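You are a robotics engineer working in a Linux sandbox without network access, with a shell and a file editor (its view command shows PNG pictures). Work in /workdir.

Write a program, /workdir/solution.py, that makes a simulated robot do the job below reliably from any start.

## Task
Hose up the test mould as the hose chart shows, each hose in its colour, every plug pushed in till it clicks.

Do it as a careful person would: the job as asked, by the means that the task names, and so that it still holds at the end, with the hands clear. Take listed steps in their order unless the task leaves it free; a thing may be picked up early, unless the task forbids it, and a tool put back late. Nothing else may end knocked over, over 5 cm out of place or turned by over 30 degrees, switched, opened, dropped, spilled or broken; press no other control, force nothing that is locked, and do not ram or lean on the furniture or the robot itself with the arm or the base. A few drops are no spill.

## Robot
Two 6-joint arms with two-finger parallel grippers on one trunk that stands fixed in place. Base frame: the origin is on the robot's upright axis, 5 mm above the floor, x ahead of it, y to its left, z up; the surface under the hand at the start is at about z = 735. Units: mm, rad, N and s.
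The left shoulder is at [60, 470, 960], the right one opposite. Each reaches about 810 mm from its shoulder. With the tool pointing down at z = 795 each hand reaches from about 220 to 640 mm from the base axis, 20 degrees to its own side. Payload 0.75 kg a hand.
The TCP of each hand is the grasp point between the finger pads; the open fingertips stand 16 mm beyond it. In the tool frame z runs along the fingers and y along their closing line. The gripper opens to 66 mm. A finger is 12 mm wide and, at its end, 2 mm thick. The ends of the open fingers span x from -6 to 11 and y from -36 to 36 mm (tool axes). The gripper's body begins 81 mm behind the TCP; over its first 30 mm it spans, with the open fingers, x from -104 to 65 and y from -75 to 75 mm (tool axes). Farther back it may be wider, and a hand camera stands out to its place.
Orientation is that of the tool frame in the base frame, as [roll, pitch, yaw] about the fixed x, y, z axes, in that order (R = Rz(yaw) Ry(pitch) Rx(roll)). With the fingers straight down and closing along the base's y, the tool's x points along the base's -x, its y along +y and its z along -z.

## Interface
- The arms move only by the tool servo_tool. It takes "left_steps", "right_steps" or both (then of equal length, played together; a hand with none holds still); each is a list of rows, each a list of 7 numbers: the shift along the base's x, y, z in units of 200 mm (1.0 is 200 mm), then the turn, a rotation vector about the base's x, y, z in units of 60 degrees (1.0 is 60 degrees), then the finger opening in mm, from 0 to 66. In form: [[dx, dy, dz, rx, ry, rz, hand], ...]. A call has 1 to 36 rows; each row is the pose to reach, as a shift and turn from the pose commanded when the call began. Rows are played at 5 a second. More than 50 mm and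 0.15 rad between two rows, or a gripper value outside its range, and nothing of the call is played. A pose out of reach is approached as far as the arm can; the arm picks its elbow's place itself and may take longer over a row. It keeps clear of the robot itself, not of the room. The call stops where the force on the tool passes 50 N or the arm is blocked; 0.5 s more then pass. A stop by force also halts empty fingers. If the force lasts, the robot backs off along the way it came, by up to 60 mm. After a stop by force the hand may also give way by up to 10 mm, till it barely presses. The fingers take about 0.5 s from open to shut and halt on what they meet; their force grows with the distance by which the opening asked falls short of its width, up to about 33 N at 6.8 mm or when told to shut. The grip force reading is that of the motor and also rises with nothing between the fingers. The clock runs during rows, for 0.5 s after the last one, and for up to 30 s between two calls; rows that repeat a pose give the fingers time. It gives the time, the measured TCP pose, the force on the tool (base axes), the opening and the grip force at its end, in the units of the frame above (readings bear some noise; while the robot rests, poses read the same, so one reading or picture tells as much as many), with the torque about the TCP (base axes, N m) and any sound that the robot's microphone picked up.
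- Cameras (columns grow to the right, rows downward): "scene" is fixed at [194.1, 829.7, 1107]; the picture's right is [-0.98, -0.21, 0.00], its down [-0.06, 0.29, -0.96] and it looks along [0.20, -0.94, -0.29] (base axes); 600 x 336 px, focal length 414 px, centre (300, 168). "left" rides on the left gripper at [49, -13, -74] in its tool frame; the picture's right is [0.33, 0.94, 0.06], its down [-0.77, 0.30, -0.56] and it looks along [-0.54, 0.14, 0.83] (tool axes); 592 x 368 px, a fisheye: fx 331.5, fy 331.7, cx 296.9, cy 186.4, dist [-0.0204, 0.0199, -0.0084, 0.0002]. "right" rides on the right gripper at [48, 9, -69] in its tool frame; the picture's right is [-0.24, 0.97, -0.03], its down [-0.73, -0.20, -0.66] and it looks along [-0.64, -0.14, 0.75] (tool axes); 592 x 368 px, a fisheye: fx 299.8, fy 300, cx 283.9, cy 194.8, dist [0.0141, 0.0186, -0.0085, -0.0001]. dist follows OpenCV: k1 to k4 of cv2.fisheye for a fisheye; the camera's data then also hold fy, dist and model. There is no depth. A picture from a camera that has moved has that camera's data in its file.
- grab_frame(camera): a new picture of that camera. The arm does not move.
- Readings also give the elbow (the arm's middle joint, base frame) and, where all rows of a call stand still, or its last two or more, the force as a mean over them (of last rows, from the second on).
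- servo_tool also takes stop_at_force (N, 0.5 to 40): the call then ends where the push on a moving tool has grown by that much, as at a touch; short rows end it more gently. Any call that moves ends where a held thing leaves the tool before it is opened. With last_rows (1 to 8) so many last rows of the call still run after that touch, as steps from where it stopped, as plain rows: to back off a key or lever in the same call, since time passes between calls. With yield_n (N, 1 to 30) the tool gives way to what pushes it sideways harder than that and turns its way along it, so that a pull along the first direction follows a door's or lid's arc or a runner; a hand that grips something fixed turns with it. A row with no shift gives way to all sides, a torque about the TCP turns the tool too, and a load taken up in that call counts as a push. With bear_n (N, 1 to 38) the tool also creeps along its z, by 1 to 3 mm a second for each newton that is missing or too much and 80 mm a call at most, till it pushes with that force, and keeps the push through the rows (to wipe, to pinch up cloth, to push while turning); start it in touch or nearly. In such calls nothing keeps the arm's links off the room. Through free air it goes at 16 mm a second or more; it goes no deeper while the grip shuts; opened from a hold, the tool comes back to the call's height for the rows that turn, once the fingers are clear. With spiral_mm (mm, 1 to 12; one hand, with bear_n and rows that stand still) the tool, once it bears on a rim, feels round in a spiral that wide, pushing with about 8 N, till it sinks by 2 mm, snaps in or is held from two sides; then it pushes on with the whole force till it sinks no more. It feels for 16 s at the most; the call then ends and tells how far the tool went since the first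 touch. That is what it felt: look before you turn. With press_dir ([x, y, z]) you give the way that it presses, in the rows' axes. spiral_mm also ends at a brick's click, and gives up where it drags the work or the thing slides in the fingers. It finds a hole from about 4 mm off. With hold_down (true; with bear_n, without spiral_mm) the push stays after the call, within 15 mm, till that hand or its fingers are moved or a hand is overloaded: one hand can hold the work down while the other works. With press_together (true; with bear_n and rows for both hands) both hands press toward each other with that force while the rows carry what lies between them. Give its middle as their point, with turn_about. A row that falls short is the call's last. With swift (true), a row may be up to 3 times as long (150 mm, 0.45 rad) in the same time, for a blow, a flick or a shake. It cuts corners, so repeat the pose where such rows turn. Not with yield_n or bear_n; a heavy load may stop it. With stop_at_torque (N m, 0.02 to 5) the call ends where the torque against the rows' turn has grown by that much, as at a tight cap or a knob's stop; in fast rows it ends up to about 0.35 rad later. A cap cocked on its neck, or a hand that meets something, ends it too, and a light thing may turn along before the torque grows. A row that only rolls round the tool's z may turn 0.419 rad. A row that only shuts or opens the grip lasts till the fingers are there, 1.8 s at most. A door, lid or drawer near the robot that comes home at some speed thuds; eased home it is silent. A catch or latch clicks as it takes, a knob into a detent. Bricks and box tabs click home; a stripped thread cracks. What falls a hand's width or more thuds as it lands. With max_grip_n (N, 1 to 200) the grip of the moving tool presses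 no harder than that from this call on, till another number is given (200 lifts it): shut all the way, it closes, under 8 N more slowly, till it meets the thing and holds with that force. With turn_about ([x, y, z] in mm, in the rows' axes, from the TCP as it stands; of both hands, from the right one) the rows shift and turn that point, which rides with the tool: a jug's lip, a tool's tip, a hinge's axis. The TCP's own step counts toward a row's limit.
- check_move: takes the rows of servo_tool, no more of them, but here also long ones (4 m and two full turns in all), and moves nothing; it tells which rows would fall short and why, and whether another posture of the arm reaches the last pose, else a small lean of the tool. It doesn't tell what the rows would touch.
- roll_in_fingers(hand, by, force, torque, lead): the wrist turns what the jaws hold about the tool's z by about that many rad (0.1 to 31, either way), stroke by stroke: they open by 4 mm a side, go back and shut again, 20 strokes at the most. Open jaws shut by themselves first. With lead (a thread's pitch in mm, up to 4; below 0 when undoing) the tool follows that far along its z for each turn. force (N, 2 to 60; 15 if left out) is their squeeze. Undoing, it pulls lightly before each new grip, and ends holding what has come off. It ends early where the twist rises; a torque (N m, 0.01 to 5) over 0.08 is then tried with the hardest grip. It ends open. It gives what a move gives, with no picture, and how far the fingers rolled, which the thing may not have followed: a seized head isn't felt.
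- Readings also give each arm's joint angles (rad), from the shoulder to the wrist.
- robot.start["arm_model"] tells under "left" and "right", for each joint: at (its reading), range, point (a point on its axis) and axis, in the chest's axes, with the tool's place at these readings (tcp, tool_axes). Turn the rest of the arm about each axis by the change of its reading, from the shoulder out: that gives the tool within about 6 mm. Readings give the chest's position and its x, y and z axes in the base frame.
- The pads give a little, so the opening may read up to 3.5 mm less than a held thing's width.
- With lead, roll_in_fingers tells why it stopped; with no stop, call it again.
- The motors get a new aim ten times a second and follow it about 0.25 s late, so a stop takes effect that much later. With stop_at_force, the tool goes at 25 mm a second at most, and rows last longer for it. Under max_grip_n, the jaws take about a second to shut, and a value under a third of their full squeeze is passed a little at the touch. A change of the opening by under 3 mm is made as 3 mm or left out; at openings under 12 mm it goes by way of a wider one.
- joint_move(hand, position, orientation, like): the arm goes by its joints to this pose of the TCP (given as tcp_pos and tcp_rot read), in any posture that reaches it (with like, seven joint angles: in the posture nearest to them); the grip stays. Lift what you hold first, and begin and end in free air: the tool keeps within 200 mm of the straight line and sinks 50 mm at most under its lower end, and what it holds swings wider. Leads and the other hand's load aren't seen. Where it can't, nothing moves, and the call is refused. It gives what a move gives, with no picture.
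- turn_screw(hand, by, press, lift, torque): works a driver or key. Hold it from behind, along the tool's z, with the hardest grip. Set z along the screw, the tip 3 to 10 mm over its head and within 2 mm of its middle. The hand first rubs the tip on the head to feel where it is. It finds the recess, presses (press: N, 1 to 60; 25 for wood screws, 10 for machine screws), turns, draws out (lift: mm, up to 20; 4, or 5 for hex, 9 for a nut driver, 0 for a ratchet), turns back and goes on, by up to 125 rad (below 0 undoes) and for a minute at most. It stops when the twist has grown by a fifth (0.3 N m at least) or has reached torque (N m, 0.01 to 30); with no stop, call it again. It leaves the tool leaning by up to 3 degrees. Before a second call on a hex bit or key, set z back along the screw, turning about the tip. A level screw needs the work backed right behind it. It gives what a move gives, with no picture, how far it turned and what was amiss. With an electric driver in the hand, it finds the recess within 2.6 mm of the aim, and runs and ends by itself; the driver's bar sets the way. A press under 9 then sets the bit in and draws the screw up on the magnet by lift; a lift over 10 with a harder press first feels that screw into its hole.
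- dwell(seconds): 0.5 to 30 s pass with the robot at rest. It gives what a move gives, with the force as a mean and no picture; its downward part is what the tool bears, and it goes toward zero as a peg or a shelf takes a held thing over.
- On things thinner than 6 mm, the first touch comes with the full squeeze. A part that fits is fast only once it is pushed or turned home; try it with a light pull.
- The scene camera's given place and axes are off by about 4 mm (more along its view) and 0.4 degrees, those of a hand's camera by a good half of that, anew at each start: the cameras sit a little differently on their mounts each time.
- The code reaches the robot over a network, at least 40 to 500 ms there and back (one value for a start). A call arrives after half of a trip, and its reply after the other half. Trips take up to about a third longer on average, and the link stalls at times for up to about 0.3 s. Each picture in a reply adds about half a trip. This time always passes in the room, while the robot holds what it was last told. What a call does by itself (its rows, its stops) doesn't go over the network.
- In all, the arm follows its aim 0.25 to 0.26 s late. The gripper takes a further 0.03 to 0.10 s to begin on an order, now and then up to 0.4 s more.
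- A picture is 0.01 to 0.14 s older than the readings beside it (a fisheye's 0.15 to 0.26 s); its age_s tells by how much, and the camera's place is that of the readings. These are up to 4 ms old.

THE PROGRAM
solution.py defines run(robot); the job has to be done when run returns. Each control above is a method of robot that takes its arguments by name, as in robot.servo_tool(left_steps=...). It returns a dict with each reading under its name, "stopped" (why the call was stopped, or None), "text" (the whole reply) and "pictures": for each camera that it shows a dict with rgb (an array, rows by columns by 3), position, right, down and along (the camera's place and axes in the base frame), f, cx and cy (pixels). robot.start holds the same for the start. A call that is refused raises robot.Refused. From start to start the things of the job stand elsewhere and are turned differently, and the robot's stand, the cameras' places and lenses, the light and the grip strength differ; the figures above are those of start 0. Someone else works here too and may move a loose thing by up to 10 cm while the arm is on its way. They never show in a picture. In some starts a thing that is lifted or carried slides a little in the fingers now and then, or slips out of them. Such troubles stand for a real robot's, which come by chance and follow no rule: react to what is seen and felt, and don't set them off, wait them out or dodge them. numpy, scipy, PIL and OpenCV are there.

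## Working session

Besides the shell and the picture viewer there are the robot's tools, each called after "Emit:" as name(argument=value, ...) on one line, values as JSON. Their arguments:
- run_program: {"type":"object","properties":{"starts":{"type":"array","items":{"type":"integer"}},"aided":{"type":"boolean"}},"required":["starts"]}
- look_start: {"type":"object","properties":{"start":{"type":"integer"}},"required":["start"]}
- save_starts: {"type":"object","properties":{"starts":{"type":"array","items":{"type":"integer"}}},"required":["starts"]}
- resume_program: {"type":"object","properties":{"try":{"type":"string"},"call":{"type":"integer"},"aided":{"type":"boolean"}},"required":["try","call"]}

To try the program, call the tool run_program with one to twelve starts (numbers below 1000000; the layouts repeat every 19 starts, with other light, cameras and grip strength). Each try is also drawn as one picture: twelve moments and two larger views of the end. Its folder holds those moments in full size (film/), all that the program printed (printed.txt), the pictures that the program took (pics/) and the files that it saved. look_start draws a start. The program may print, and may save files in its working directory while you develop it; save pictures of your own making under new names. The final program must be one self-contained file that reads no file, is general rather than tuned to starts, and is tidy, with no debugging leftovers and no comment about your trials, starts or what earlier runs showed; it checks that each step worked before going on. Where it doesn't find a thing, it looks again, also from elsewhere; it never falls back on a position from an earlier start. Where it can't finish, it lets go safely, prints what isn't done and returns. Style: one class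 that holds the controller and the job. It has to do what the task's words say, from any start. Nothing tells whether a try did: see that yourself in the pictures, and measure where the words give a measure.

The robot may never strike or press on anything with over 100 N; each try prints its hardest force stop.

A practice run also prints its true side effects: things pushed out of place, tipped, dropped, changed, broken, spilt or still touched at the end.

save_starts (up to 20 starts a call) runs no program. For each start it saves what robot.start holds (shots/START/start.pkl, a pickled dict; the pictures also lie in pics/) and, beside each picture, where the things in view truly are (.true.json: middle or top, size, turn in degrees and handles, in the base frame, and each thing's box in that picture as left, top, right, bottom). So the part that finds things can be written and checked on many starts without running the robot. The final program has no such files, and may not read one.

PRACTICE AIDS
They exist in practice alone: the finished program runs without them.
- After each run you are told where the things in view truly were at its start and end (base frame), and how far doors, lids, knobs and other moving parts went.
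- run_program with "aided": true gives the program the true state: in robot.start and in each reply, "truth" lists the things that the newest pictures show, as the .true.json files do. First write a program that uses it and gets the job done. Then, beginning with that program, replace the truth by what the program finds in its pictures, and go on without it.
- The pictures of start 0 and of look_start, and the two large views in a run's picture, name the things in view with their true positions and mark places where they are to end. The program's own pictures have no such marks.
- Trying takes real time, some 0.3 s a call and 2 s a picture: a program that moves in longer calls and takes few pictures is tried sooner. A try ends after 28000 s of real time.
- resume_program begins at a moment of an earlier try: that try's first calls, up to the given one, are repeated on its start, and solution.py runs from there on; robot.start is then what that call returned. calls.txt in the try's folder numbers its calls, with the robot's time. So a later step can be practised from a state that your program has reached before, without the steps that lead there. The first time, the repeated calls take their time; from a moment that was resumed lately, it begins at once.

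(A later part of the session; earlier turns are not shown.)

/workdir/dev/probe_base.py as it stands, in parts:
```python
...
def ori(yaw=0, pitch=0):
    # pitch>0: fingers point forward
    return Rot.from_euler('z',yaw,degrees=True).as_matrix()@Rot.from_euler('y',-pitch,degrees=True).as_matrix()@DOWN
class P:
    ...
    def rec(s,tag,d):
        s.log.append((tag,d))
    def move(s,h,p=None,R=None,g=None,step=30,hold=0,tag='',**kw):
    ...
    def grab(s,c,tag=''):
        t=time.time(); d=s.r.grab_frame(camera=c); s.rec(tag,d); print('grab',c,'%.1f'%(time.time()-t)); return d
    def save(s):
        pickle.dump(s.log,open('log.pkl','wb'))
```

Emit:
run_program(starts=[0], aided=true)

```text
start 0: the program ran to its end; ended at 18 s after 22 calls; force stops 0; side effects: none; picture: runs/002_start0/film.png
truly, at the start (base frame, mm): blue water hose middle [262.0, 270.0, 740.0]; blue hose plug middle [372.0, 334.0, 744.0], turned -83.0 degrees; blue hose plug middle [383.0, 230.0, 744.0], turned -85.0 degrees; blue water hose middle [348.0, 134.0, 740.0]; blue hose plug middle [459.0, 213.0, 744.0], turned -69.0 degrees; blue hose plug middle [465.0, 67.0, 744.0], turned -104.0 degrees; yellow water hose middle [323.0, -63.0, 740.0]; yellow hose plug middle [430.0, 15.0, 744.0], turned -75.0 degrees; yellow hose plug middle [447.0, -120.0, 744.0], turned -88.0 degrees; red water hose middle [253.0, -252.0, 740.0]; red hose plug middle [299.0, -137.0, 744.0], turned -45.0 degrees; red hose plug middle [360.0, -189.0, 744.0], turned -36.0 degrees; red water hose middle [367.0, -412.0, 740.0]; red hose plug middle [458.0, -320.0, 744.0], turned -73.0 degrees; red hose plug middle [496.0, -429.0, 744.0], turned -70.0 degrees
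truly, at the end (base frame, mm): blue water hose middle [262.0, 270.0, 740.0]; blue hose plug middle [372.0, 334.0, 744.0], turned -83.0 degrees; blue hose plug middle [383.0, 230.0, 744.0], turned -85.0 degrees; blue water hose middle [348.0, 134.0, 740.0]; blue hose plug middle [459.0, 213.0, 744.0], turned -69.0 degrees; blue hose plug middle [465.0, 67.0, 744.0], turned -104.0 degrees; yellow water hose middle [323.0, -63.0, 740.0]; yellow hose plug middle [430.0, 15.0, 744.0], turned -75.0 degrees; yellow hose plug middle [447.0, -120.0, 744.0], turned -88.0 degrees; red water hose middle [253.0, -252.0, 740.0]; red hose plug middle [299.0, -137.0, 744.0], turned -45.0 degrees; red hose plug middle [360.0, -189.0, 744.0], turned -36.0 degrees; red water hose middle [367.0, -412.0, 740.0]; red hose plug middle [458.0, -320.0, 744.0], turned -73.0 degrees; red hose plug middle [496.0, -429.0, 744.0], turned -70.0 degrees; hose chart middle [793.0, -28.0, 872.0], turned -88.0 degrees
.005, -3.138]
left_wrist_force: [4.6, -5.6, -1.2]
left_moment: [0.04, 0.01, 0.07]
left_grip_width: 66.0
left_finger_force: 0.2
left_joint angles: [0.901, 0.302, 0.0, 1.545, 0.002, 1.306, 0.902]
left_elbow: [151.2, 356.3, 1229.1]
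right_tcp_pos: [373.7, -184.7, 1007.3]
right_tcp_rot: [-3.122, -0.021, -3.138]
right_wrist_force: [-1.2, -2.0, -2.2]
right_moment: [0.08, 0.0, 0.06]
right_grip_width: 66.0
right_finger_force: 0.0
right_joint angles: [0.738, 0.246, 0.0, 1.422, 0.0, 1.501, 0.733]
right_elbow: [156.9, -382.0, 1235.9]
left joints allow a turn about the tool's z of: [3.84, -2.094]
chest position: [0.2, -0.1, 960.1]
chest axes: [[1.0, 0.0, 0.0], [0.0, 1.0, 0.0], [0.0, 0.0, 1.0]]
dict_keys(['stopped', 'text', 'time', 'left_tcp_pos', 'left_tcp_rot', 'left_wrist_force', 'left_moment', 'left_grip_width', 'left_finger_force', 'left_joint angles', 'left_elbow', 'right_tcp_pos', 'right_tcp_rot', 'right_wrist_force', 'right_moment', 'right_grip_width', 'right_finger_force', 'right_joint angles', 'right_elbow', "left joints allow a turn about the tool's z of", 'chest position', 'chest axes', 'truth', 'pictures'])
grab left 0.8
taken
dict_keys(['stopped', 'text', 'taken', 'truth', 'pictures'])
 right t 3.2 real 0.9 cmd [ 300. -300. 1000.] err [0.9 2.9 3.3] [ 0.3 -0.1 -0.1] F [3.8, 4.3, 1.0] w 66.0 None []
 left t 4.8 real 0.9 cmd [420. 130. 880.] err [-4.9  2.7  0.5] [-0.   0.1  0.1] F [-5.7, 5.1, 0.3] w 66.0 None []
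grab left 0.9
 left t 6.5 real 0.7 cmd [470. 130. 830.] err [-5.9  4.   0.2] [-0.   0.3  0.1] F [-7.0, 4.5, 0.8] w 66.0 None []
grab left 0.9
 left t 7.9 real 0.7 cmd [480. 130. 800.] err [-6.3  3.2  0. ] [-0.   0.3  0.1] F [-8.3, 5.0, 2.1] w 66.0 None []
grab left 0.8
 left t 9.5 real 0.8 cmd [480. 130. 800.] err [ -4.2   5.8 -10.7] [ 0.5  1.1 -0.3] F [6.6, -6.0, -2.8] w 66.0 None []
grab left 0.9
 left t 11.2 real 0.8 cmd [480.  60. 800.] err [-3.5  6.5 -1. ] [ 0.1  0.3 -0.7] F [-5.3, 7.9, 2.1] w 66.0 None []
grab left 0.8
 left t 12.8 real 0.8 cmd [480.  60. 800.] err [ -2.8   6.8 -13. ] [ 1.1  0.9 -0.4] F [5.5, -6.8, -4.3] w 66.0 None []
grab left 0.9
 left t 15.1 real 1.2 cmd [480.  60. 800.] err [-3.9  3.7 -1.5] [0.2 0.  0.2] F [-8.2, 8.4, 0.9] w 66.0 None []
grab left 0.8
 left t 16.3 real 0.6 cmd [480.   0. 800.] err [-0.3 26.9 30.6] [-2.  -2.1 -0.5] F [-19.1, 21.3, 8.7] w 66.0 None []
grab left 0.8
 left t 17.8 real 0.7 cmd [480.   0. 800.] err [-0.8 26.5 29. ] [-2.3 -1.7 -0.4] F [-20.1, 20.8, 8.5] w 16.5 None []
grab left 0.8
grab scene 0.4
```

```bash
cd /workdir; ls -R runs/002_start0 | head -70; head -5 runs/002_start0/printed.txt; cat runs/002_start0/calls.txt | cut -c1-200 | head; cat > dev/mont.py <<'E'
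import sys,cv2,numpy as np
def mont(ims,cols=3,scale=1):
    ims=[cv2.imread(i) if isinstance(i,str) else i for i in ims]
    if scale!=1: ims=[cv2.resize(i,None,fx=scale,fy=scale,interpolation=cv2.INTER_CUBIC if scale>1 else cv2.INTER_AREA) for i in ims]
    h=max(i.shape[0] for i in ims); w=max(i.shape[1] for i in ims)
    rows=(len(ims)+cols-1)//cols
    o=np.zeros((rows*h,cols*w,3),np.uint8)
    for k,i in enumerate(ims):
        if i.ndim==2: i=np.dstack([i]*3)
        o[k//cols*h:k//cols*h+i.shape[0],k%cols*w:k%cols*w+i.shape[1]]=i
    return o
if __name__=='__main__':
    cv2.imwrite(sys.argv[1],mont(sys.argv[4:],int(sys.argv[2]),float(sys.argv[3])))
E
python3 dev/mont.py w/a.png 3 1 $(ls runs/002_start0/pics/*.png | grep -v 000_)
```

```text
runs/002_start0:
calls.txt
film
film.png
log.pkl
pics
printed.txt
solution.py

runs/002_start0/film:
00_0s.png
01_0s.png
02_6s.png
03_6s.png
04_13s.png
05_13s.png
06_18s.png
07_18s.png
08_18s.png
09_18s.png
10_18s.png
11_18s.png

runs/002_start0/pics:
000_left.json
000_left.png
000_right.json
000_right.png
000_scene.json
000_scene.png
002_left.json
002_left.png
005_left.json
005_left.png
008_left.json
008_left.png
010_left.json
010_left.png
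012_left.json
012_left.png
014_left.json
014_left.png
017_left.json
017_left.png
019_left.json
019_left.png
021_left.json
021_left.png
023_left.json
023_left.png
025_scene.json
025_scene.png
/workdir/runs/002_start0 ['Refused', 'start']
 left t 1.4 real 0.7 cmd [330. 130. 950.] err [-1.5  0.6 -2.1] [0.4 0.3 0.2] F [4.6, -5.6, -1.2] w 66.0 None []
time: 1.4
left_tcp_pos: [328.5, 130.6, 947.9]
left_tcp_rot: [3.135, -0.005, -3.138]
1 1.4 s servo_tool
2 1.5 s grab_frame
3 3.2 s servo_tool
4 4.8 s servo_tool
5 5.0 s grab_frame
6 6.5 s servo_tool
7 6.6 s grab_frame
8 7.9 s servo_tool
9 8.0 s grab_frame
10 9.5 s servo_tool
```

View /workdir/w/a.png

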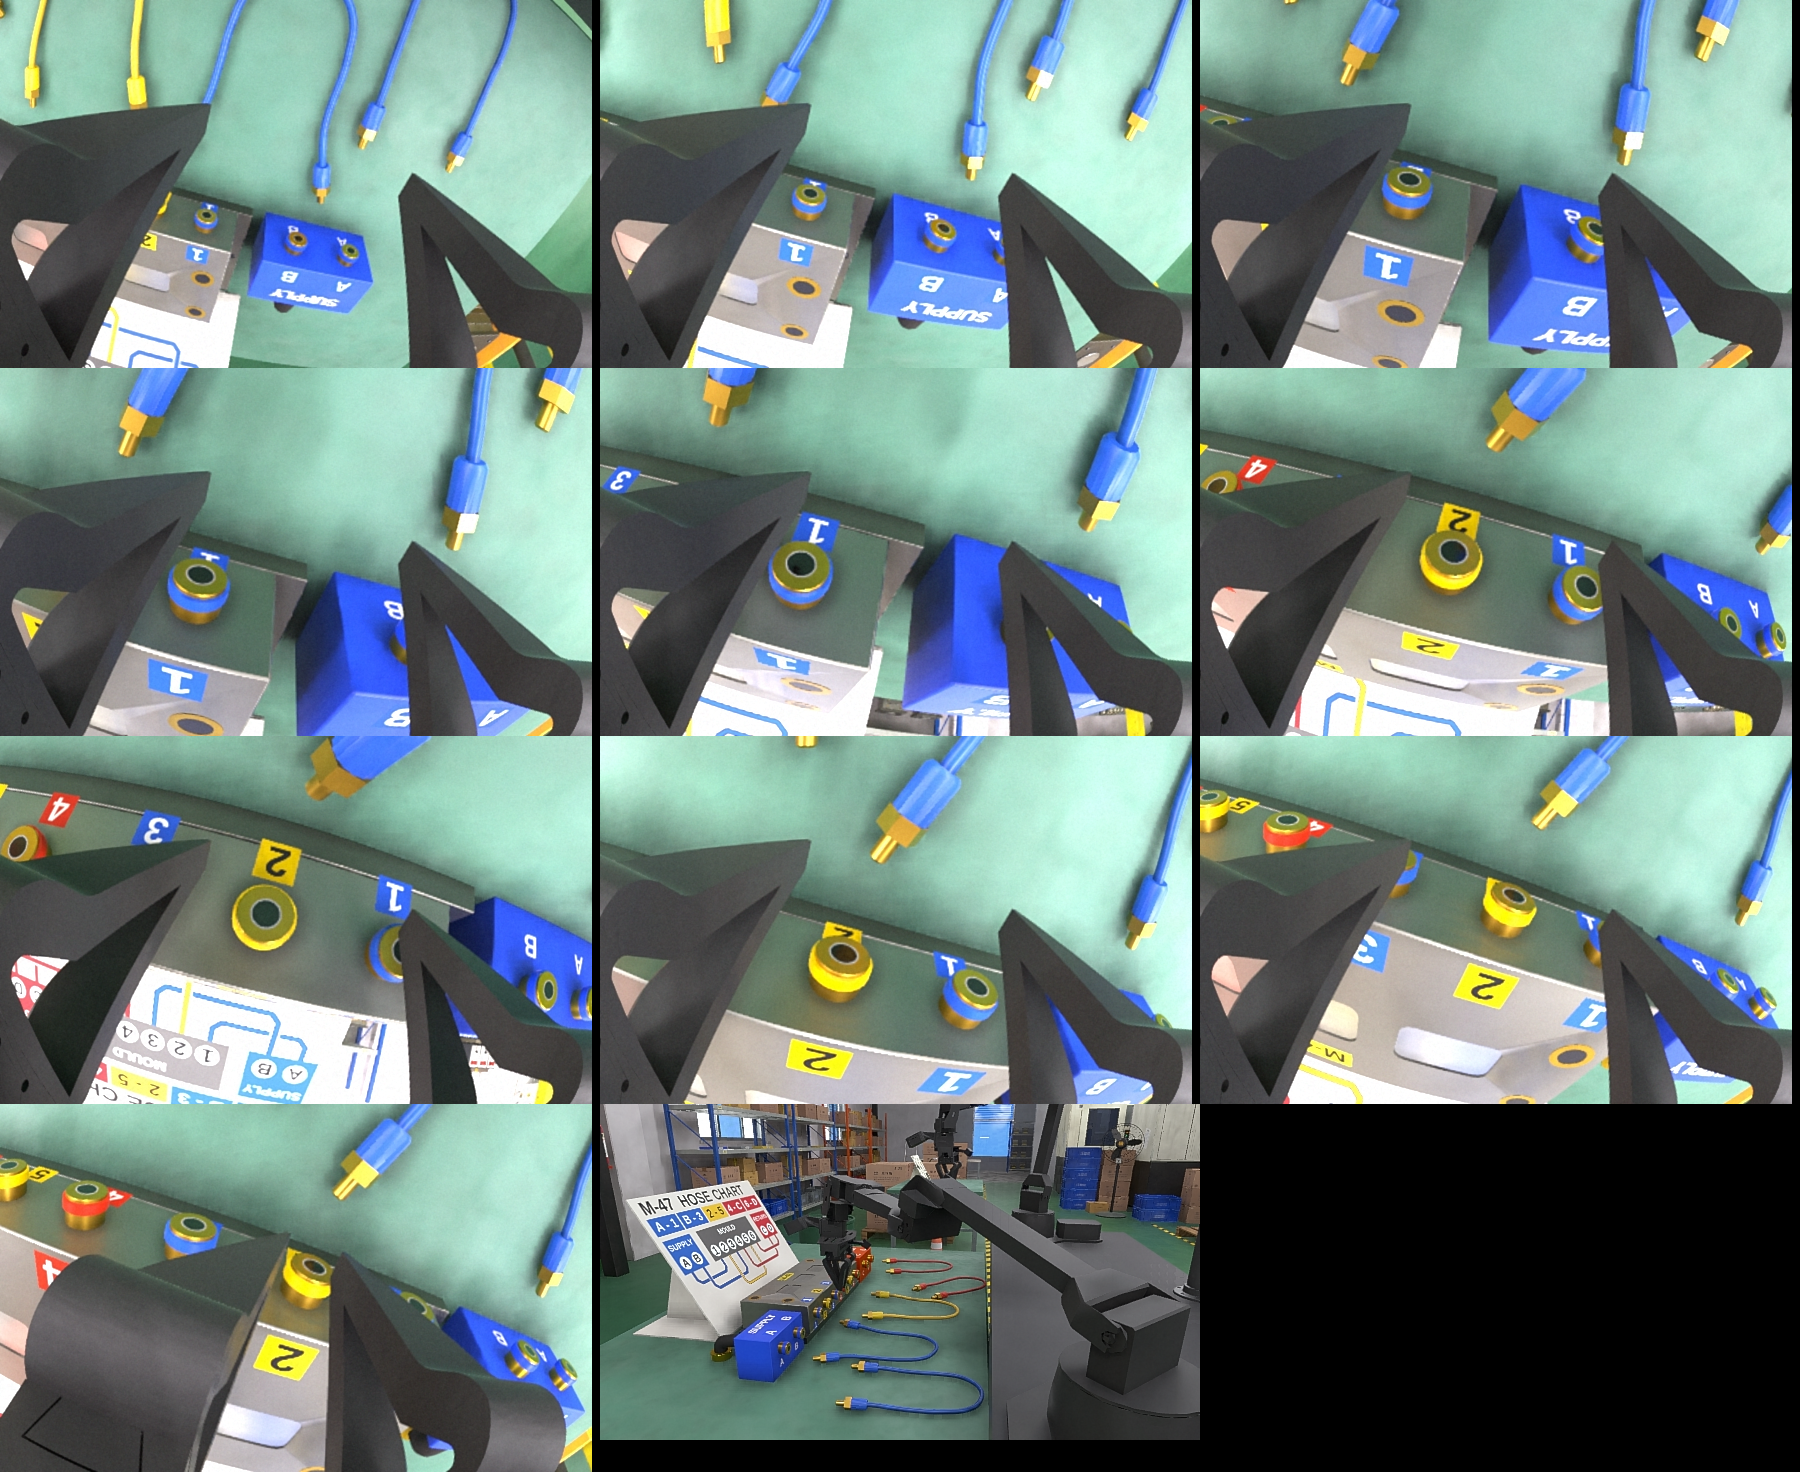

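```bash
cd /workdir; python3 -c "
import pickle
L=pickle.load(open('runs/002_start0/log.pkl','rb'))
for t,d in L:
    if 'cmd' in d: print(d['left_tcp_pos'],d['left_joint angles'],d['left_elbow'],d['left_moment'],d['right_wrist_force'])
print([d for t,d in L if 'cmd' in d][-2]['text'])
print(L[1][1]['taken'], L[1][1]['pictures']['left'].keys())
"; python3 dev/mont.py w/a.png 2 1 runs/002_start0/film/{06,07,10,11}*.png; python3 -c "
import cv2; print(cv2.imread('/workdir/w/a.png').shape, cv2.imread('/workdir/runs/002_start0/film.png').shape)"
```

```text
[328.5, 130.6, 947.9] [0.901, 0.302, 0.0, 1.545, 0.002, 1.306, 0.902] [151.2, 356.3, 1229.1] [0.04, 0.01, 0.07] [-1.2, -2.0, -2.2]
[328.7, 130.3, 947.0] [0.901, 0.302, 0.0, 1.546, 0.002, 1.302, 0.902] [151.2, 356.3, 1229.1] [0.07, 0.03, 0.09] [3.8, 4.3, 1.0]
[415.1, 132.7, 880.5] [0.759, 0.553, 0.0, 1.37, 0.003, 1.22, 0.759] [211.0, 326.9, 1183.8] [0.06, 0.0, 0.06] [3.4, 3.2, 0.8]
[464.1, 134.0, 830.2] [0.693, 0.745, 0.0, 1.201, 0.005, 1.199, 0.691] [250.1, 312.1, 1140.1] [0.03, 0.01, 0.12] [2.3, 3.2, 0.8]
[473.7, 133.2, 800.0] [0.682, 0.82, 0.0, 1.166, 0.005, 1.161, 0.681] [262.0, 306.0, 1121.1] [0.02, 0.02, 0.04] [2.4, 3.1, 0.2]
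[475.8, 135.8, 789.3] [0.763, 0.703, 0.0, 1.478, -0.339, 0.75, 0.979] [233.1, 305.0, 1150.1] [0.05, 0.09, -0.04] [3.1, 3.3, 1.4]
[476.5, 66.5, 799.0] [0.857, 0.838, 0.0, 1.182, -0.325, 0.918, 1.016] [232.1, 271.0, 1117.1] [0.02, -0.05, -0.12] [4.2, 3.2, -0.2]
[477.2, 66.8, 787.0] [0.948, 0.815, 0.0, 1.4, -0.908, 0.717, 1.576] [211.0, 259.0, 1122.0] [0.1, 0.0, 0.03] [2.8, 2.3, 0.3]
[476.1, 63.7, 798.5] [0.775, 1.038, 0.0, 0.744, -0.002, 1.363, 0.777] [266.1, 268.1, 1061.1] [0.05, -0.07, 0.08] [2.7, 3.2, 0.5]
[479.7, 26.9, 830.6] [0.813, 1.187, 0.0, 0.34, -0.002, 1.564, 0.803] [266.0, 252.0, 1017.0] [-0.08, -0.05, -0.09] [3.6, 3.1, 0.2]
[479.2, 26.5, 829.0] [0.812, 1.187, 0.0, 0.347, 0.007, 1.559, 0.803] [267.2, 251.9, 1016.9] [-0.07, -0.05, -0.09] [2.7, 3.1, 0.3]
time: 16.3
left_tcp_pos: [479.7, 26.9, 830.6]
left_tcp_rot: [-3.107, 0.036, 3.133]
left_wrist_force: [-19.1, 21.3, 8.7]
left_moment: [-0.08, -0.05, -0.09]
left_grip_width: 66.0
left_finger_force: 0.0
left_joint angles: [0.813, 1.187, 0.0, 0.34, -0.002, 1.564, 0.803]
left_elbow: [266.0, 252.0, 1017.0]
left hand out of reach, approached as far as the arm can: row 2 (row 2: joint 2 at its end (1 is at the shoulder); short by 31.0 mm and 0.0 rad)
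right_tcp_pos: [300.2, -297.5, 1002.8]
right_tcp_rot: [3.138, 0.002, -3.142]
right_wrist_force: [3.6, 3.1, 0.2]
right_moment: [-0.01, -0.07, -0.05]
right_grip_width: 66.0
right_finger_force: 0.0
right_joint angles: [0.621, -0.19, 0.0, 1.974, 0.003, 1.354, 0.62]
right_elbow: [62.1, -469.0, 1265.9]
left joints allow a turn about the tool's z of: [3.84, -2.094]
chest position: [0.2, -0.1, 960.1]
chest axes: [[1.0, 0.0, 0.0], [0.0, 1.0, 0.0], [0.0, 0.0, 1.0]]
 dict_keys(['position', 'right', 'down', 'along', 'f', 'cx', 'cy', 'fy', 'dist', 'model', 'age_s', 'rgb'])
(800, 1280, 3) (1000, 1280, 3)
```

View /workdir/runs/002_start0/film.png

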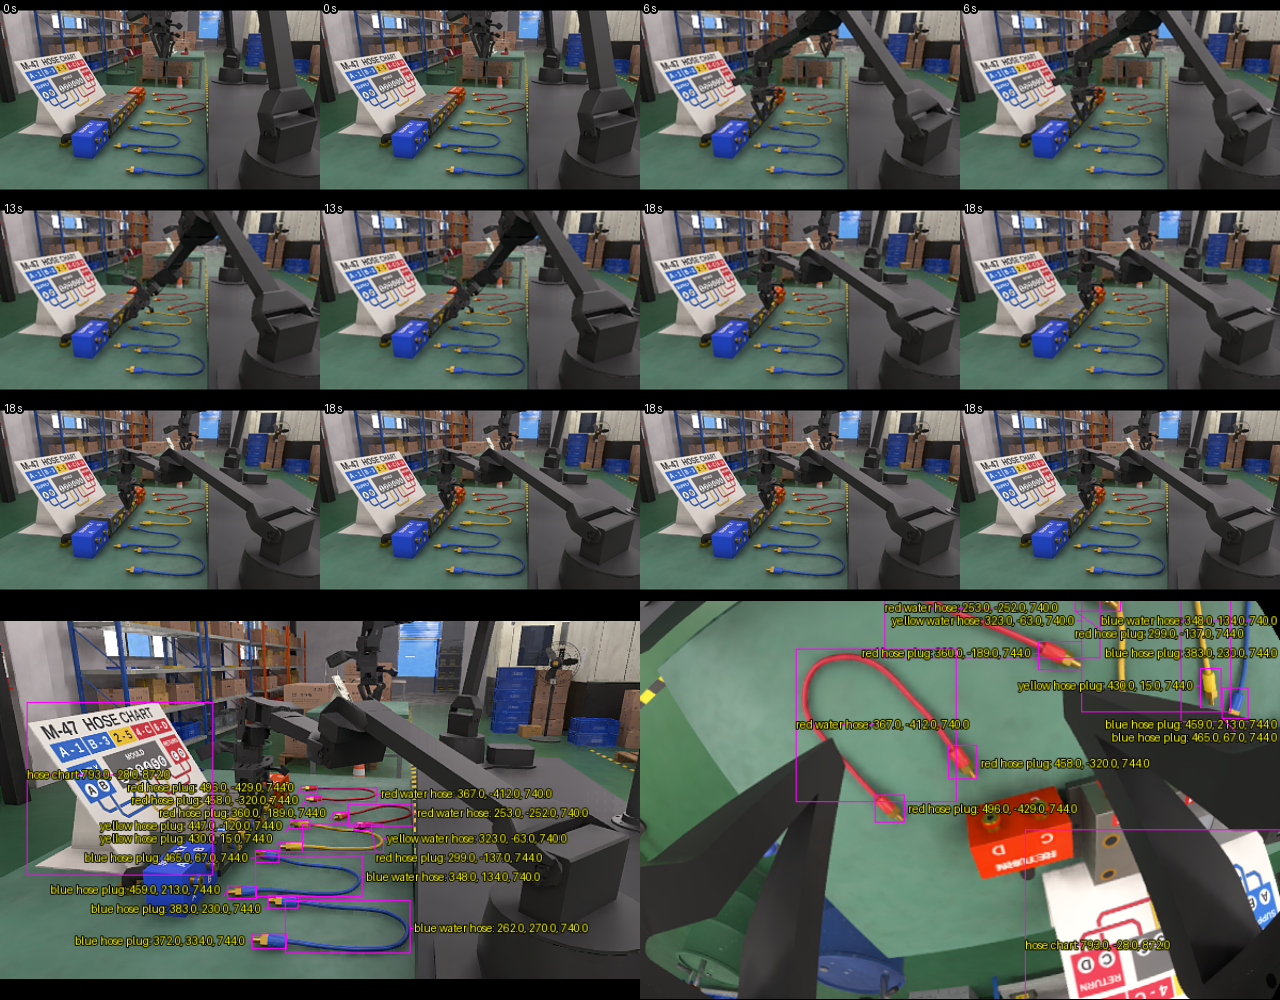

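```bash
cd /workdir; cat > dev/geo.py <<'E'
import numpy as np, json, pickle
from scipy.spatial.transform import Rotation as Rot
from scipy.optimize import least_squares
np.set_printoptions(precision=2,suppress=True,linewidth=200)
def rv(v): return Rot.from_rotvec(v).as_matrix()
def camRT(p): return np.array([p['right'],p['down'],p['along']]).T, np.array(p['position'])
def proj(p,X,R=None,T=None):
    if R is None: R,T=camRT(p)
    c=(np.asarray(X)-T)@R
    if 'dist' not in p: return c[...,:2]/c[...,2:]*p['f']+[p['cx'],p['cy']]
    r=np.hypot(c[...,0],c[...,1]); t=np.arctan2(r,c[...,2]); k=p['dist']; t2=t*t
    d=t*(1+t2*(k[0]+t2*(k[1]+t2*(k[2]+t2*k[3]))))/np.maximum(r,1e-9)
    return np.stack([c[...,0]*d*p['f']+p['cx'],c[...,1]*d*p['fy']+p['cy']],-1)
def corners(t):
    a=np.radians(t['yaw']+90); u=np.array([np.cos(a),np.sin(a),0]); v=np.array([-u[1],u[0],0]); s=t['size']
    return np.array([np.array(t['centre'])+u*i*s[2]/2+v*j*s[0]/2+np.array([0,0,k*s[1]/2]) for i in(-1,1) for j in(-1,1) for k in(-1,1)])
def truecam(p,things):
    pl=[t for t in things if 'plug' in t['name'] and t.get('tilt')==90 and 'box' in t]
    if len(pl)<3: return None
    C=np.array([corners(t) for t in pl]); B=np.array([t['box'] for t in pl],float); R,T=camRT(p)
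    def res(x):
        uv=proj(p,C,rv(x[:3])@R,T+x[3:]); return (np.hstack([uv.min(1),uv.max(1)])-B).ravel()
    o=least_squares(res,np.zeros(6),x_scale=[.01]*3+[1]*3,loss='soft_l1')
    return o.x,np.sqrt(np.mean(o.fun**2)),len(pl)
E
python3 -c "
import sys; sys.path.insert(0,'dev')
from geo import *
for s in range(19):
    d=pickle.load(open(f'shots/{s}/start.pkl','rb')); o='%2d'%s
    for h in ['left','right']:
        p=d['pictures'][h]; th=json.load(open(f'shots/{s}/pics/000_{h}.true.json'))['things']
        x,e,n=truecam(p,th); R,T=camRT(p)
        dt=T+x[3:]+rv(x[:3])@(np.array(d[h+'_tcp_pos'])-T)-d[h+'_tcp_pos']
        o+=' | rot %s tcp %s e %.1f n %d'%(np.degrees(x[:3]).round(1),dt.round(0),e,n)
    print(o)
L=pickle.load(open('runs/002_start0/log.pkl','rb'))
print(L[1][1]['truth'][:2]); print(L[0][1]['truth'][:2])
"
```

```text
 0 | rot [ 5.4 -8.3  3.1] tcp [-31.  -4. -13.] e 4.9 n 10 | rot [-1.6  5.5 -3. ] tcp [28.  2.  6.] e 4.6 n 8
 1 | rot [-1.  -2.1  1.4] tcp [-23. -24.   4.] e 2.7 n 8 | rot [-1.5 -7.2 -2.8] tcp [-40.   8. -21.] e 5.6 n 5
 2 | rot [ 2.7 -7.6 -0.2] tcp [-26.  -7.  -2.] e 4.7 n 8 | rot [ 0.7 -5.6 -0.2] tcp [-38.  11.  -3.] e 4.0 n 8
 3 | rot [ 0.9 -0.1  2.1] tcp [ -8. -22.  11.] e 3.4 n 7 | rot [-1.4 -8.6 -4.8] tcp [-32.   8. -24.] e 1.7 n 4
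 4 | rot [ 3.8 -7.4 -2.7] tcp [-15.  -5. -13.] e 2.9 n 9 | rot [-3.3 -9.1 -0.5] tcp [-31.  -2. -19.] e 4.1 n 9
 5 | rot [-4.1 -3.3  1.1] tcp [-19.  -3. -10.] e 3.9 n 9 | rot [-2.5 -6.4  0.7] tcp [-39.  10.  -3.] e 5.3 n 9
 6 | rot [ 5.  -4.  -0.1] tcp [-7. -3. -1.] e 4.3 n 10 | rot [-1.8 11.   1.6] tcp [ 46. -15.  21.] e 3.8 n 7
 7 | rot [ 0.6 -3.2  4.5] tcp [-20. -11.  -3.] e 3.6 n 8 | rot [ 0.9 -7.4  0.7] tcp [-29.   6. -10.] e 4.9 n 6
 8 | rot [ 1.6 -4.6 -0.1] tcp [-29.  -8.  -6.] e 3.5 n 7 | rot [-1.  -0.9  1.3] tcp [-6. -4.  1.] e 5.2 n 6
 9 | rot [ 1.3 -0.7  0.6] tcp [-14.   4.  -5.] e 2.1 n 9 | rot [-2.3 -3.5  0.7] tcp [-9.  8. -3.] e 5.5 n 10
10 | rot [ -2.3 -13.9   1.3] tcp [-77. -10. -23.] e 4.6 n 7 | rot [-1.5 -0.6  0.7] tcp [ 1.  2. -7.] e 2.7 n 5
11 | rot [ 5.1 -2.5 -0.4] tcp [ 3. -4. 12.] e 4.2 n 6 | rot [-3.8 -6.2 -0.3] tcp [-13.   8.  -5.] e 2.5 n 8
12 | rot [ 2.2 -2.6  4.3] tcp [-22. -11.  -2.] e 3.9 n 8 | rot [ 1.4 -3.5 -3.3] tcp [-23.   4.  -0.] e 5.3 n 8
13 | rot [-0.2 -4.4 -3. ] tcp [-11.   5. -11.] e 2.2 n 6 | rot [-3.2 -0.4 -1.3] tcp [-7. -5. -4.] e 2.4 n 9
14 | rot [  0.5 -19.2   0.8] tcp [-92.  -9. -38.] e 4.5 n 10 | rot [-2.6 -0.8  1.9] tcp [ 7.  5. -1.] e 2.8 n 8
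15 | rot [-2.3  0.8  1.3] tcp [-7. -0. -2.] e 3.9 n 6 | rot [-2.4 -2.2  2.9] tcp [5. 6. 4.] e 2.6 n 7
16 | rot [-1.3 -0.5  0.6] tcp [-2. -4.  1.] e 3.9 n 7 | rot [-1.9 -8.  -2.6] tcp [-38.   9. -16.] e 2.3 n 9
17 | rot [-2.2  5.6  1.8] tcp [28. -8. 10.] e 5.0 n 6 | rot [-2.4 -7.5 -0.7] tcp [-59.   5. -27.] e 3.8 n 6
18 | rot [ 1.5 -0.3 -1.9] tcp [-6. -5.  7.] e 1.7 n 9 | rot [-0.3 -2.9 -1.4] tcp [-19.   1.  -4.] e 3.7 n 8
[{'name': 'blue water hose', 'centre': [262.0, 270.0, 740.0], 'corners': [[204.0, 229.0, 739.0], [361.0, 228.0, 744.0], [350.0, 331.0, 744.0], [196.0, 298.0, 739.0]], 'top_z': 744.0}, {'name': 'blue hose plug', 'centre': [372.0, 334.0, 744.0], 'size': [19.0, 16.0, 45.0], 'yaw': -83.0, 'tilt': 90, 'foot_top_z': [735.0, 752.0]}]
[{'name': 'blue water hose', 'centre': [262.0, 270.0, 740.0], 'corners': [[204.0, 229.0, 739.0], [361.0, 228.0, 744.0], [350.0, 331.0, 744.0], [196.0, 298.0, 739.0]], 'top_z': 744.0}, {'name': 'blue hose plug', 'centre': [372.0, 334.0, 744.0], 'size': [19.0, 16.0, 45.0], 'yaw': -83.0, 'tilt': 90, 'foot_top_z': [735.0, 752.0]}]
```

```bash
cd /workdir; cat >> dev/geo.py <<'E'
J=[0,1,3,4,5,6]
def rod(a,t):
    x,y,z=a; c,s=np.cos(t),np.sin(t); C=1-c
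    return np.array([[c+x*x*C,x*y*C-z*s,x*z*C+y*s],[y*x*C+z*s,c+y*y*C,y*z*C-x*s],[z*x*C-y*s,z*y*C+x*s,c+z*z*C]])
class Kin:
    def __init__(s,start,h):
        m=start['arm_model'][h]; c=np.array(start['chest position'])
        s.at=np.array(m['at'])[J]; s.pt=np.array(m['point'])[J]+c; a=np.array(m['axis'])[J]; s.ax=a/np.linalg.norm(a,axis=1)[:,None]
        s.rng=np.array(m['range'])[J]; s.p=np.array(m['tcp'])+c; s.R=Rot.from_matrix(np.array(m['tool_axes']).T).as_matrix()
    def fk(s,q,jac=False):
        R=np.eye(3); t=np.zeros(3); A=[];P=[]
        for i in range(6):
            A.append(R@s.ax[i]); P.append(R@s.pt[i]+t)
            r=rod(s.ax[i],q[i]-s.at[i]); t=t+R@(s.pt[i]-r@s.pt[i]); R=R@r
        p=R@s.p+t
        if jac:
            A=np.array(A); return p,R@s.R,np.vstack([np.cross(A,p-np.array(P)).T,A.T]),np.array(P)
        return p,R@s.R
    def ik(s,p,R,q):
        q=np.array(q,float)
        for i in range(40):
            a,B,Jm,_=s.fk(q,True); e=np.r_[p-a,200*Rot.from_matrix(R@B.T).as_rotvec()]; Jm[3:]*=200
            if np.abs(e).max()<.01: break
            d=np.linalg.solve(Jm.T@Jm+25*np.eye(6),Jm.T@e); q+=d*min(1,.4/np.abs(d).max())
        return q,np.abs(e).max()
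def eul(r): return Rot.from_euler('xyz',r).as_matrix()
E
python3 -c "
import sys; sys.path.insert(0,'dev')
from geo import *
np.set_printoptions(precision=3)
st=pickle.load(open('shots/0/start.pkl','rb')); K=Kin(st,'left')
print(eul(st['left_tcp_rot']),K.R)
L=pickle.load(open('runs/002_start0/log.pkl','rb'))
for t,d in L:
    if 'cmd' in d and d['cmd'][0]=='left':
        q=np.array(d['left_joint angles'])[J]; p,R=K.fk(q)
        qc,e=K.ik(d['cmd'][1],d['cmd'][2],q)
        print((p-d['left_tcp_pos']).round(1),np.degrees(Rot.from_matrix(R@eul(d['left_tcp_rot']).T).as_rotvec()).round(2),q,((qc-q)*1000).round(0))
"
```

```text
[[-1.     0.006 -0.014]
 [ 0.006  1.     0.018]
 [ 0.014  0.018 -1.   ]] [[-1.     0.005 -0.014]
 [ 0.004  1.     0.017]
 [ 0.014  0.017 -1.   ]]
[-0.   0.  -0.6] [ 0.06  0.15 -0.08] [0.901 0.302 1.545 0.002 1.306 0.902] [-1. -5. -2. -1. -4. -3.]
[-0.  -0.1  0.4] [-0.03  0.    0.01] [0.759 0.553 1.37  0.003 1.22  0.759] [ -2.  19. -29.  -2.  10.  -3.]
[-0.  -0.6  0.4] [-0.06 -0.02 -0.06] [0.693 0.745 1.201 0.005 1.199 0.691] [ -1.  24. -42.  -4.  16.   0.]
[ 0.1 -0.3  0.5] [0.01 0.07 0.  ] [0.682 0.82  1.166 0.005 1.161 0.681] [ -2.  22. -41.  -4.  14.  -1.]
[-0.1 -0.5  0.3] [-0.09 -0.03 -0.07] [ 0.763  0.703  1.478 -0.339  0.75   0.979] [  6.  -7. -23. -10.  17.  14.]
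[-0.1  0.4 -0.8] [0.13 0.03 0.01] [ 0.857  0.838  1.182 -0.325  0.918  1.016] [  5.  23. -50.  -1.  25.  10.]
[ 0.2 -0.3  0.5] [ 0.01 -0.06 -0.1 ] [ 0.948  0.815  1.4   -0.908  0.717  1.576] [  5. -11. -21.   6.  13.   2.]
[-0.3 -0.3  0.1] [ 0.01  0.01 -0.08] [ 0.775  1.038  0.744 -0.002  1.363  0.777] [ -2.  29. -63.   3.  31.  -4.]
[ 0.3 -0.   0.3] [-0.03 -0.08 -0.  ] [ 0.813  1.187  0.34  -0.002  1.564  0.803] [29. 54. -0.  3. -7. 38.]
[-0.3 -0.2 -0.2] [-0.02 -0.03 -0.07] [0.812 1.187 0.347 0.007 1.559 0.803] [30. 50. -0. -6. -6. 38.]
```

```bash
cd /workdir; cat >> dev/geo.py <<'E'
def ray(p,uv):
    uv=np.asarray(uv,float); x=(uv[...,0]-p['cx'])/p['f']; y=(uv[...,1]-p['cy'])/p.get('fy',p['f'])
    if 'dist' not in p:
        c=np.stack([x,y,np.ones_like(x)],-1); return c/np.linalg.norm(c,axis=-1,keepdims=True)
    d=np.maximum(np.hypot(x,y),1e-9); t=d.copy(); k=p['dist']
    for i in range(8):
        t2=t*t; t=d/(1+t2*(k[0]+t2*(k[1]+t2*(k[2]+t2*k[3]))))
    return np.stack([x/d*np.sin(t),y/d*np.sin(t),np.cos(t)],-1)
E
python3 -c "
import sys; sys.path.insert(0,'dev')
from geo import *
L=pickle.load(open('runs/002_start0/log.pkl','rb'))
P=[];Tc=[]
for t,d in L:
    if 'cmd' in d: last=d
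    elif 'left' in d['pictures']: P.append(d['pictures']['left']); Tc.append(np.array(last['left_tcp_pos']))
obs={'1':{0:(207,215),1:(211,192),2:(207,179),3:(200,206),4:(201,196),5:(386,216),6:(403,217),7:(376,251)},
'2':{5:(251,183),6:(265,178),7:(242,215),8:(312,159)},'B':{0:(297,240),1:(342,232),2:(394,231)},'A':{0:(351,250)}}
keys=list(obs)[:3]
def res(x,w):
    r=[]
    for k,n in enumerate(keys):
        for i,uv in obs[n].items():
            R,T=camRT(P[i]); D=rv(x[:3]); r+=list(proj(P[i],x[3+3*k:6+3*k],D@R,Tc[i]+D@(T-Tc[i]))-uv)
    return np.r_[r,x[:3]*w]
for w in (1e4,1):
    o=least_squares(res,np.r_[0,0,0,[530,130,770]*3],args=(w,)); print(np.degrees(o.x[:3]),o.x[3:].reshape(-1,3),o.fun.round(0))
"
python3 -c "
import cv2,numpy as np
a=cv2.imread('/workdir/runs/002_start0/pics/019_left.png'); b=cv2.imread('/workdir/runs/002_start0/pics/017_left.png'); c=cv2.imread('/workdir/runs/002_start0/pics/010_left.png')
o=np.hstack([a[0:280,180:380],b[0:280,200:340],c[0:280,400:520]])
cv2.imwrite('/workdir/w/a.png',cv2.resize(o,None,fx=3,fy=3,interpolation=cv2.INTER_CUBIC))"
```

```text
[ 0.01 -0.    0.  ] [[502.63 105.59 782.21]
 [510.94  51.45 774.04]
 [484.51 180.24 805.  ]] [ 16.   9.  12.   3.   9.  -3.   4.  -6.  -5.  -7.  -5.   4. -18.   5.   4.  -1.  -3.  -8. -17. -11.  -0.  -2.  26.  26.   3.   9.  -1.  -1.  -1.  -3.   1.  -0.   0.]
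[ 8.39 -1.71  0.22] [[502.18 109.7  785.17]
 [511.27  55.56 774.58]
 [510.59 208.57 785.62]] [ -4.   0.  -3.  -1.   1.  -0.   5.   4.  -1.  10.  -0.  -4.  -9.  -3.   7.  -9.  -3.  -6. -12.  -6.   1.  -1.  18.  16.  -0.   1.   0.  -3.  -0.   2.   0.  -0.   0.]
```

View /workdir/w/a.png

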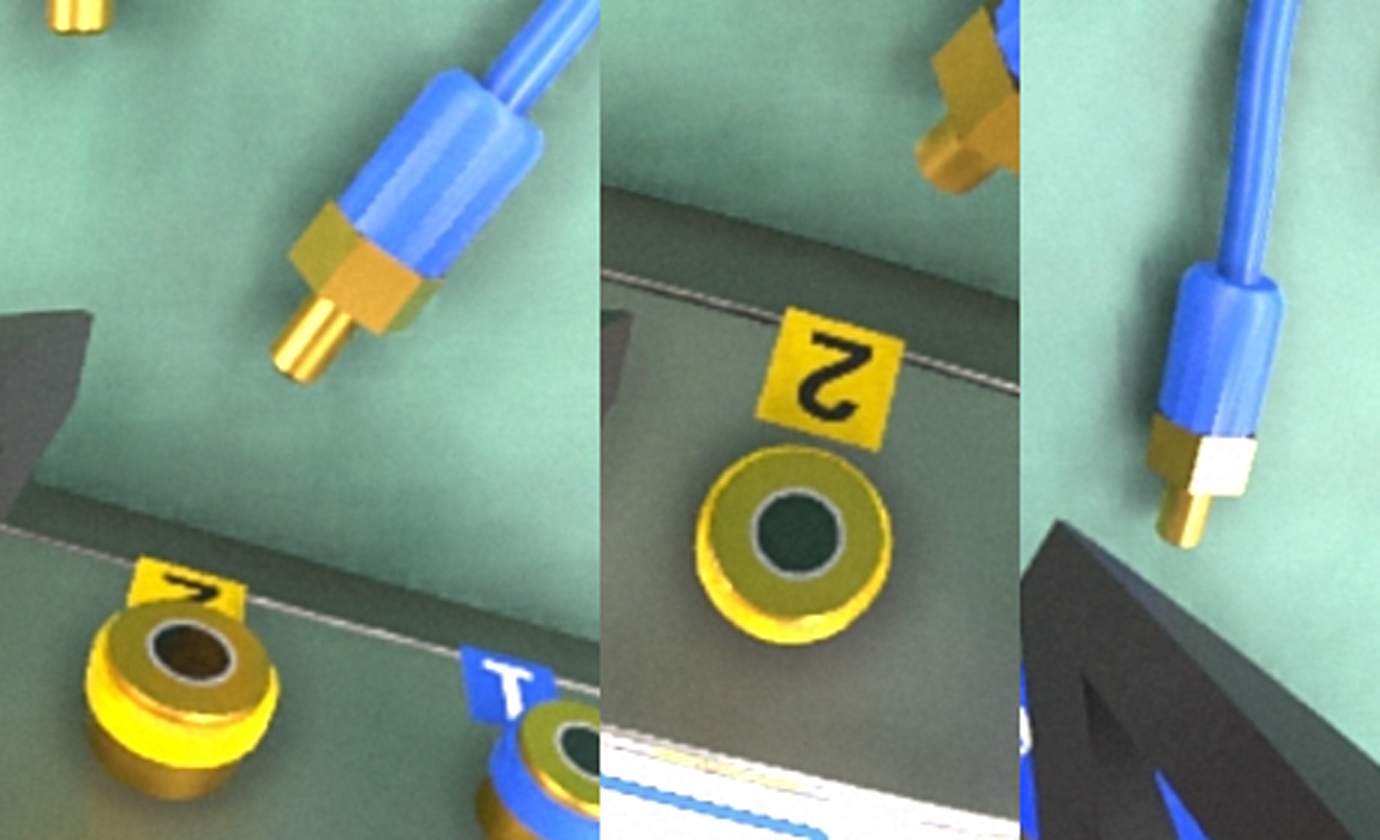

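```bash
cd /workdir
python3 -c "
import sys,cv2; sys.path.insert(0,'dev')
from geo import *
out={}
for s in range(19):
    d=pickle.load(open(f'shots/{s}/start.pkl','rb')); o='%2d'%s
    z=min(t['foot_top_z'][0] for t in json.load(open(f'shots/{s}/pics/000_left.true.json'))['things'] if 'plug' in t['name'])
    r=[]
    for h in ['left','right']:
        p=d['pictures'][h]; H,S,V=cv2.split(cv2.cvtColor(p['rgb'],cv2.COLOR_RGB2HSV))
        m=((H>98)&(H<130) if h=='left' else (H>160)|(H<14))&(S>120)&(V>60); m[300:]=0; m[:,:150]=0
        m=cv2.morphologyEx(m.astype(np.uint8),cv2.MORPH_CLOSE,np.ones((7,7)));m=cv2.morphologyEx(m,cv2.MORPH_OPEN,np.ones((17,17)))
        n,l,st,c=cv2.connectedComponentsWithStats(m); k=1+np.argmax(st[1:,4]); R,T=camRT(p); v=R@ray(p,c[k]); X=T+v*(z+45-T[2])/v[2]; r.append(X)
    print(s,z,r[0].round(),r[1].round(),'mid',((r[0]+r[1])/2).round(),'len %.0f'%np.linalg.norm(r[0]-r[1]),'yaw %.0f'%np.degrees(np.arctan2(r[1][0]-r[0][0],r[0][1]-r[1][1])))
"
```

```text
0 735.0 [526. 189. 780.] [ 567. -262.  780.] mid [547. -37. 780.] len 452 yaw 5
1 748.0 [589. 342. 793.] [ 608. -166.  793.] mid [598.  88. 793.] len 508 yaw 2
2 749.0 [490. 231. 794.] [ 595. -233.  794.] mid [542.  -1. 794.] len 475 yaw 13
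3 748.0 [628. 233. 793.] [ 560. -268.  793.] mid [594. -17. 793.] len 505 yaw -8
4 734.0 [538. 219. 779.] [ 539. -261.  779.] mid [538. -21. 779.] len 481 yaw 0
5 738.0 [586. 180. 783.] [ 549. -333.  783.] mid [567. -76. 783.] len 514 yaw -4
6 748.0 [556. 147. 793.] [ 639. -319.  793.] mid [597. -86. 793.] len 473 yaw 10
7 735.0 [541. 376. 780.] [ 581. -128.  780.] mid [561. 124. 780.] len 506 yaw 5
8 736.0 [613. 239. 781.] [ 524. -257.  781.] mid [569.  -9. 781.] len 504 yaw -10
9 747.0 [606. 214. 792.] [ 500. -251.  792.] mid [553. -18. 792.] len 477 yaw -13
10 745.0 [610. 114. 790.] [ 492. -388.  790.] mid [ 551. -137.  790.] len 516 yaw -13
11 734.0 [554. 155. 779.] [ 553. -306.  779.] mid [553. -75. 779.] len 461 yaw -0
12 731.0 [562. 308. 776.] [ 571. -176.  776.] mid [567.  66. 776.] len 484 yaw 1
13 748.0 [596. 186. 793.] [ 538. -292.  793.] mid [567. -53. 793.] len 482 yaw -7
14 750.0 [492. 325. 795.] [ 452. -156.  795.] mid [472.  84. 795.] len 483 yaw -5
15 749.0 [597. 272. 794.] [ 559. -241.  794.] mid [578.  16. 794.] len 515 yaw -4
16 739.0 [584. 143. 784.] [ 494. -338.  784.] mid [539. -98. 784.] len 489 yaw -11
17 747.0 [563. 243. 792.] [ 586. -270.  792.] mid [575. -13. 792.] len 513 yaw 3
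18 745.0 [544. 332. 790.] [ 590. -169.  790.] mid [567.  82. 790.] len 503 yaw 5
```

```bash
cd /workdir; cat dev/geo.py dev/probe_base.py > solution.py; cat >> solution.py <<'E'
M={332.2:(547,-37,735,5),304:(598,88,748,2),260:(553,-18,747,-13),330:(472,84,750,-5),323:(538,-21,734,0),346:(567,-76,738,-4)}
def run(robot):
    s=P(robot); st=robot.start
    mx,my,z0,yaw=M[min(M,key=lambda k:abs(k-st['left_tcp_pos'][0]))]
    s.rec('start',st)
    Z=Rot.from_euler('z',yaw,degrees=True).as_matrix(); O=np.array([mx,my,z0])+Z@[-40,0,0]
    s.move('right',[280,-400,1000],ori())
    for h,sg in (('left',1),('right',-1)):
        K=Kin(st,h)
        def go(p,R,tag='',**kw):
            q,e=K.ik(np.array(p,float),R,np.array(s.last[h+'_joint angles'])[J])
            if e>1 or (q<K.rng[:,0]+.05).any() or (q>K.rng[:,1]-.08).any() or q[2]<.4: print('skip',p); return
            s.move(h,p,R,hold=1,tag=tag,**kw); s.grab(h,tag)
        for p,y,pi in [([300,400*sg,1000],0,-10),([330,250*sg,1000],0,-10),([330,100*sg,1000],0,-10),([300,0,980],-20*sg,0),([300,200*sg,930],-30*sg,10),([300,200*sg,930],20*sg,20)]:
            go(p,ori(y,pi),'hi')
        for p,y,pi in [([-120,280,130],-20,25),([-120,180,130],0,35),([-120,80,130],0,35),([-120,0,130],20,35),([-120,0,100],-20,20),([-70,25,60],0,35),([-70,75,60],0,35),([-70,125,60],0,35),([-70,170,80],0,35),([-70,220,60],0,35),([-70,270,60],0,35),([-100,200,100],30,35),([-100,200,100],-40,35),([-70,125,60],0,35)]:
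            go(O+Z@(np.array(p)*[1,sg,1]),ori(yaw+y*sg,pi),'lo')
        p0=s.cmd[h][0].copy()
        for d in [(0,3,0),(0,6,0),(0,9,0),(0,12,0),(0,6,0),(0,0,0),(0,0,4),(0,0,8),(0,0,12),(0,0,16),(0,0,8),(0,0,0),(10,0,0),(0,0,0),(-10,0,0)]:
            go(p0+d,s.cmd[h][1],'fine')
        s.move(h,[330,250*sg,950],ori()); s.move(h,[280,400*sg,1000],ori())
    s.save()
E
```

```text
(no output)
```

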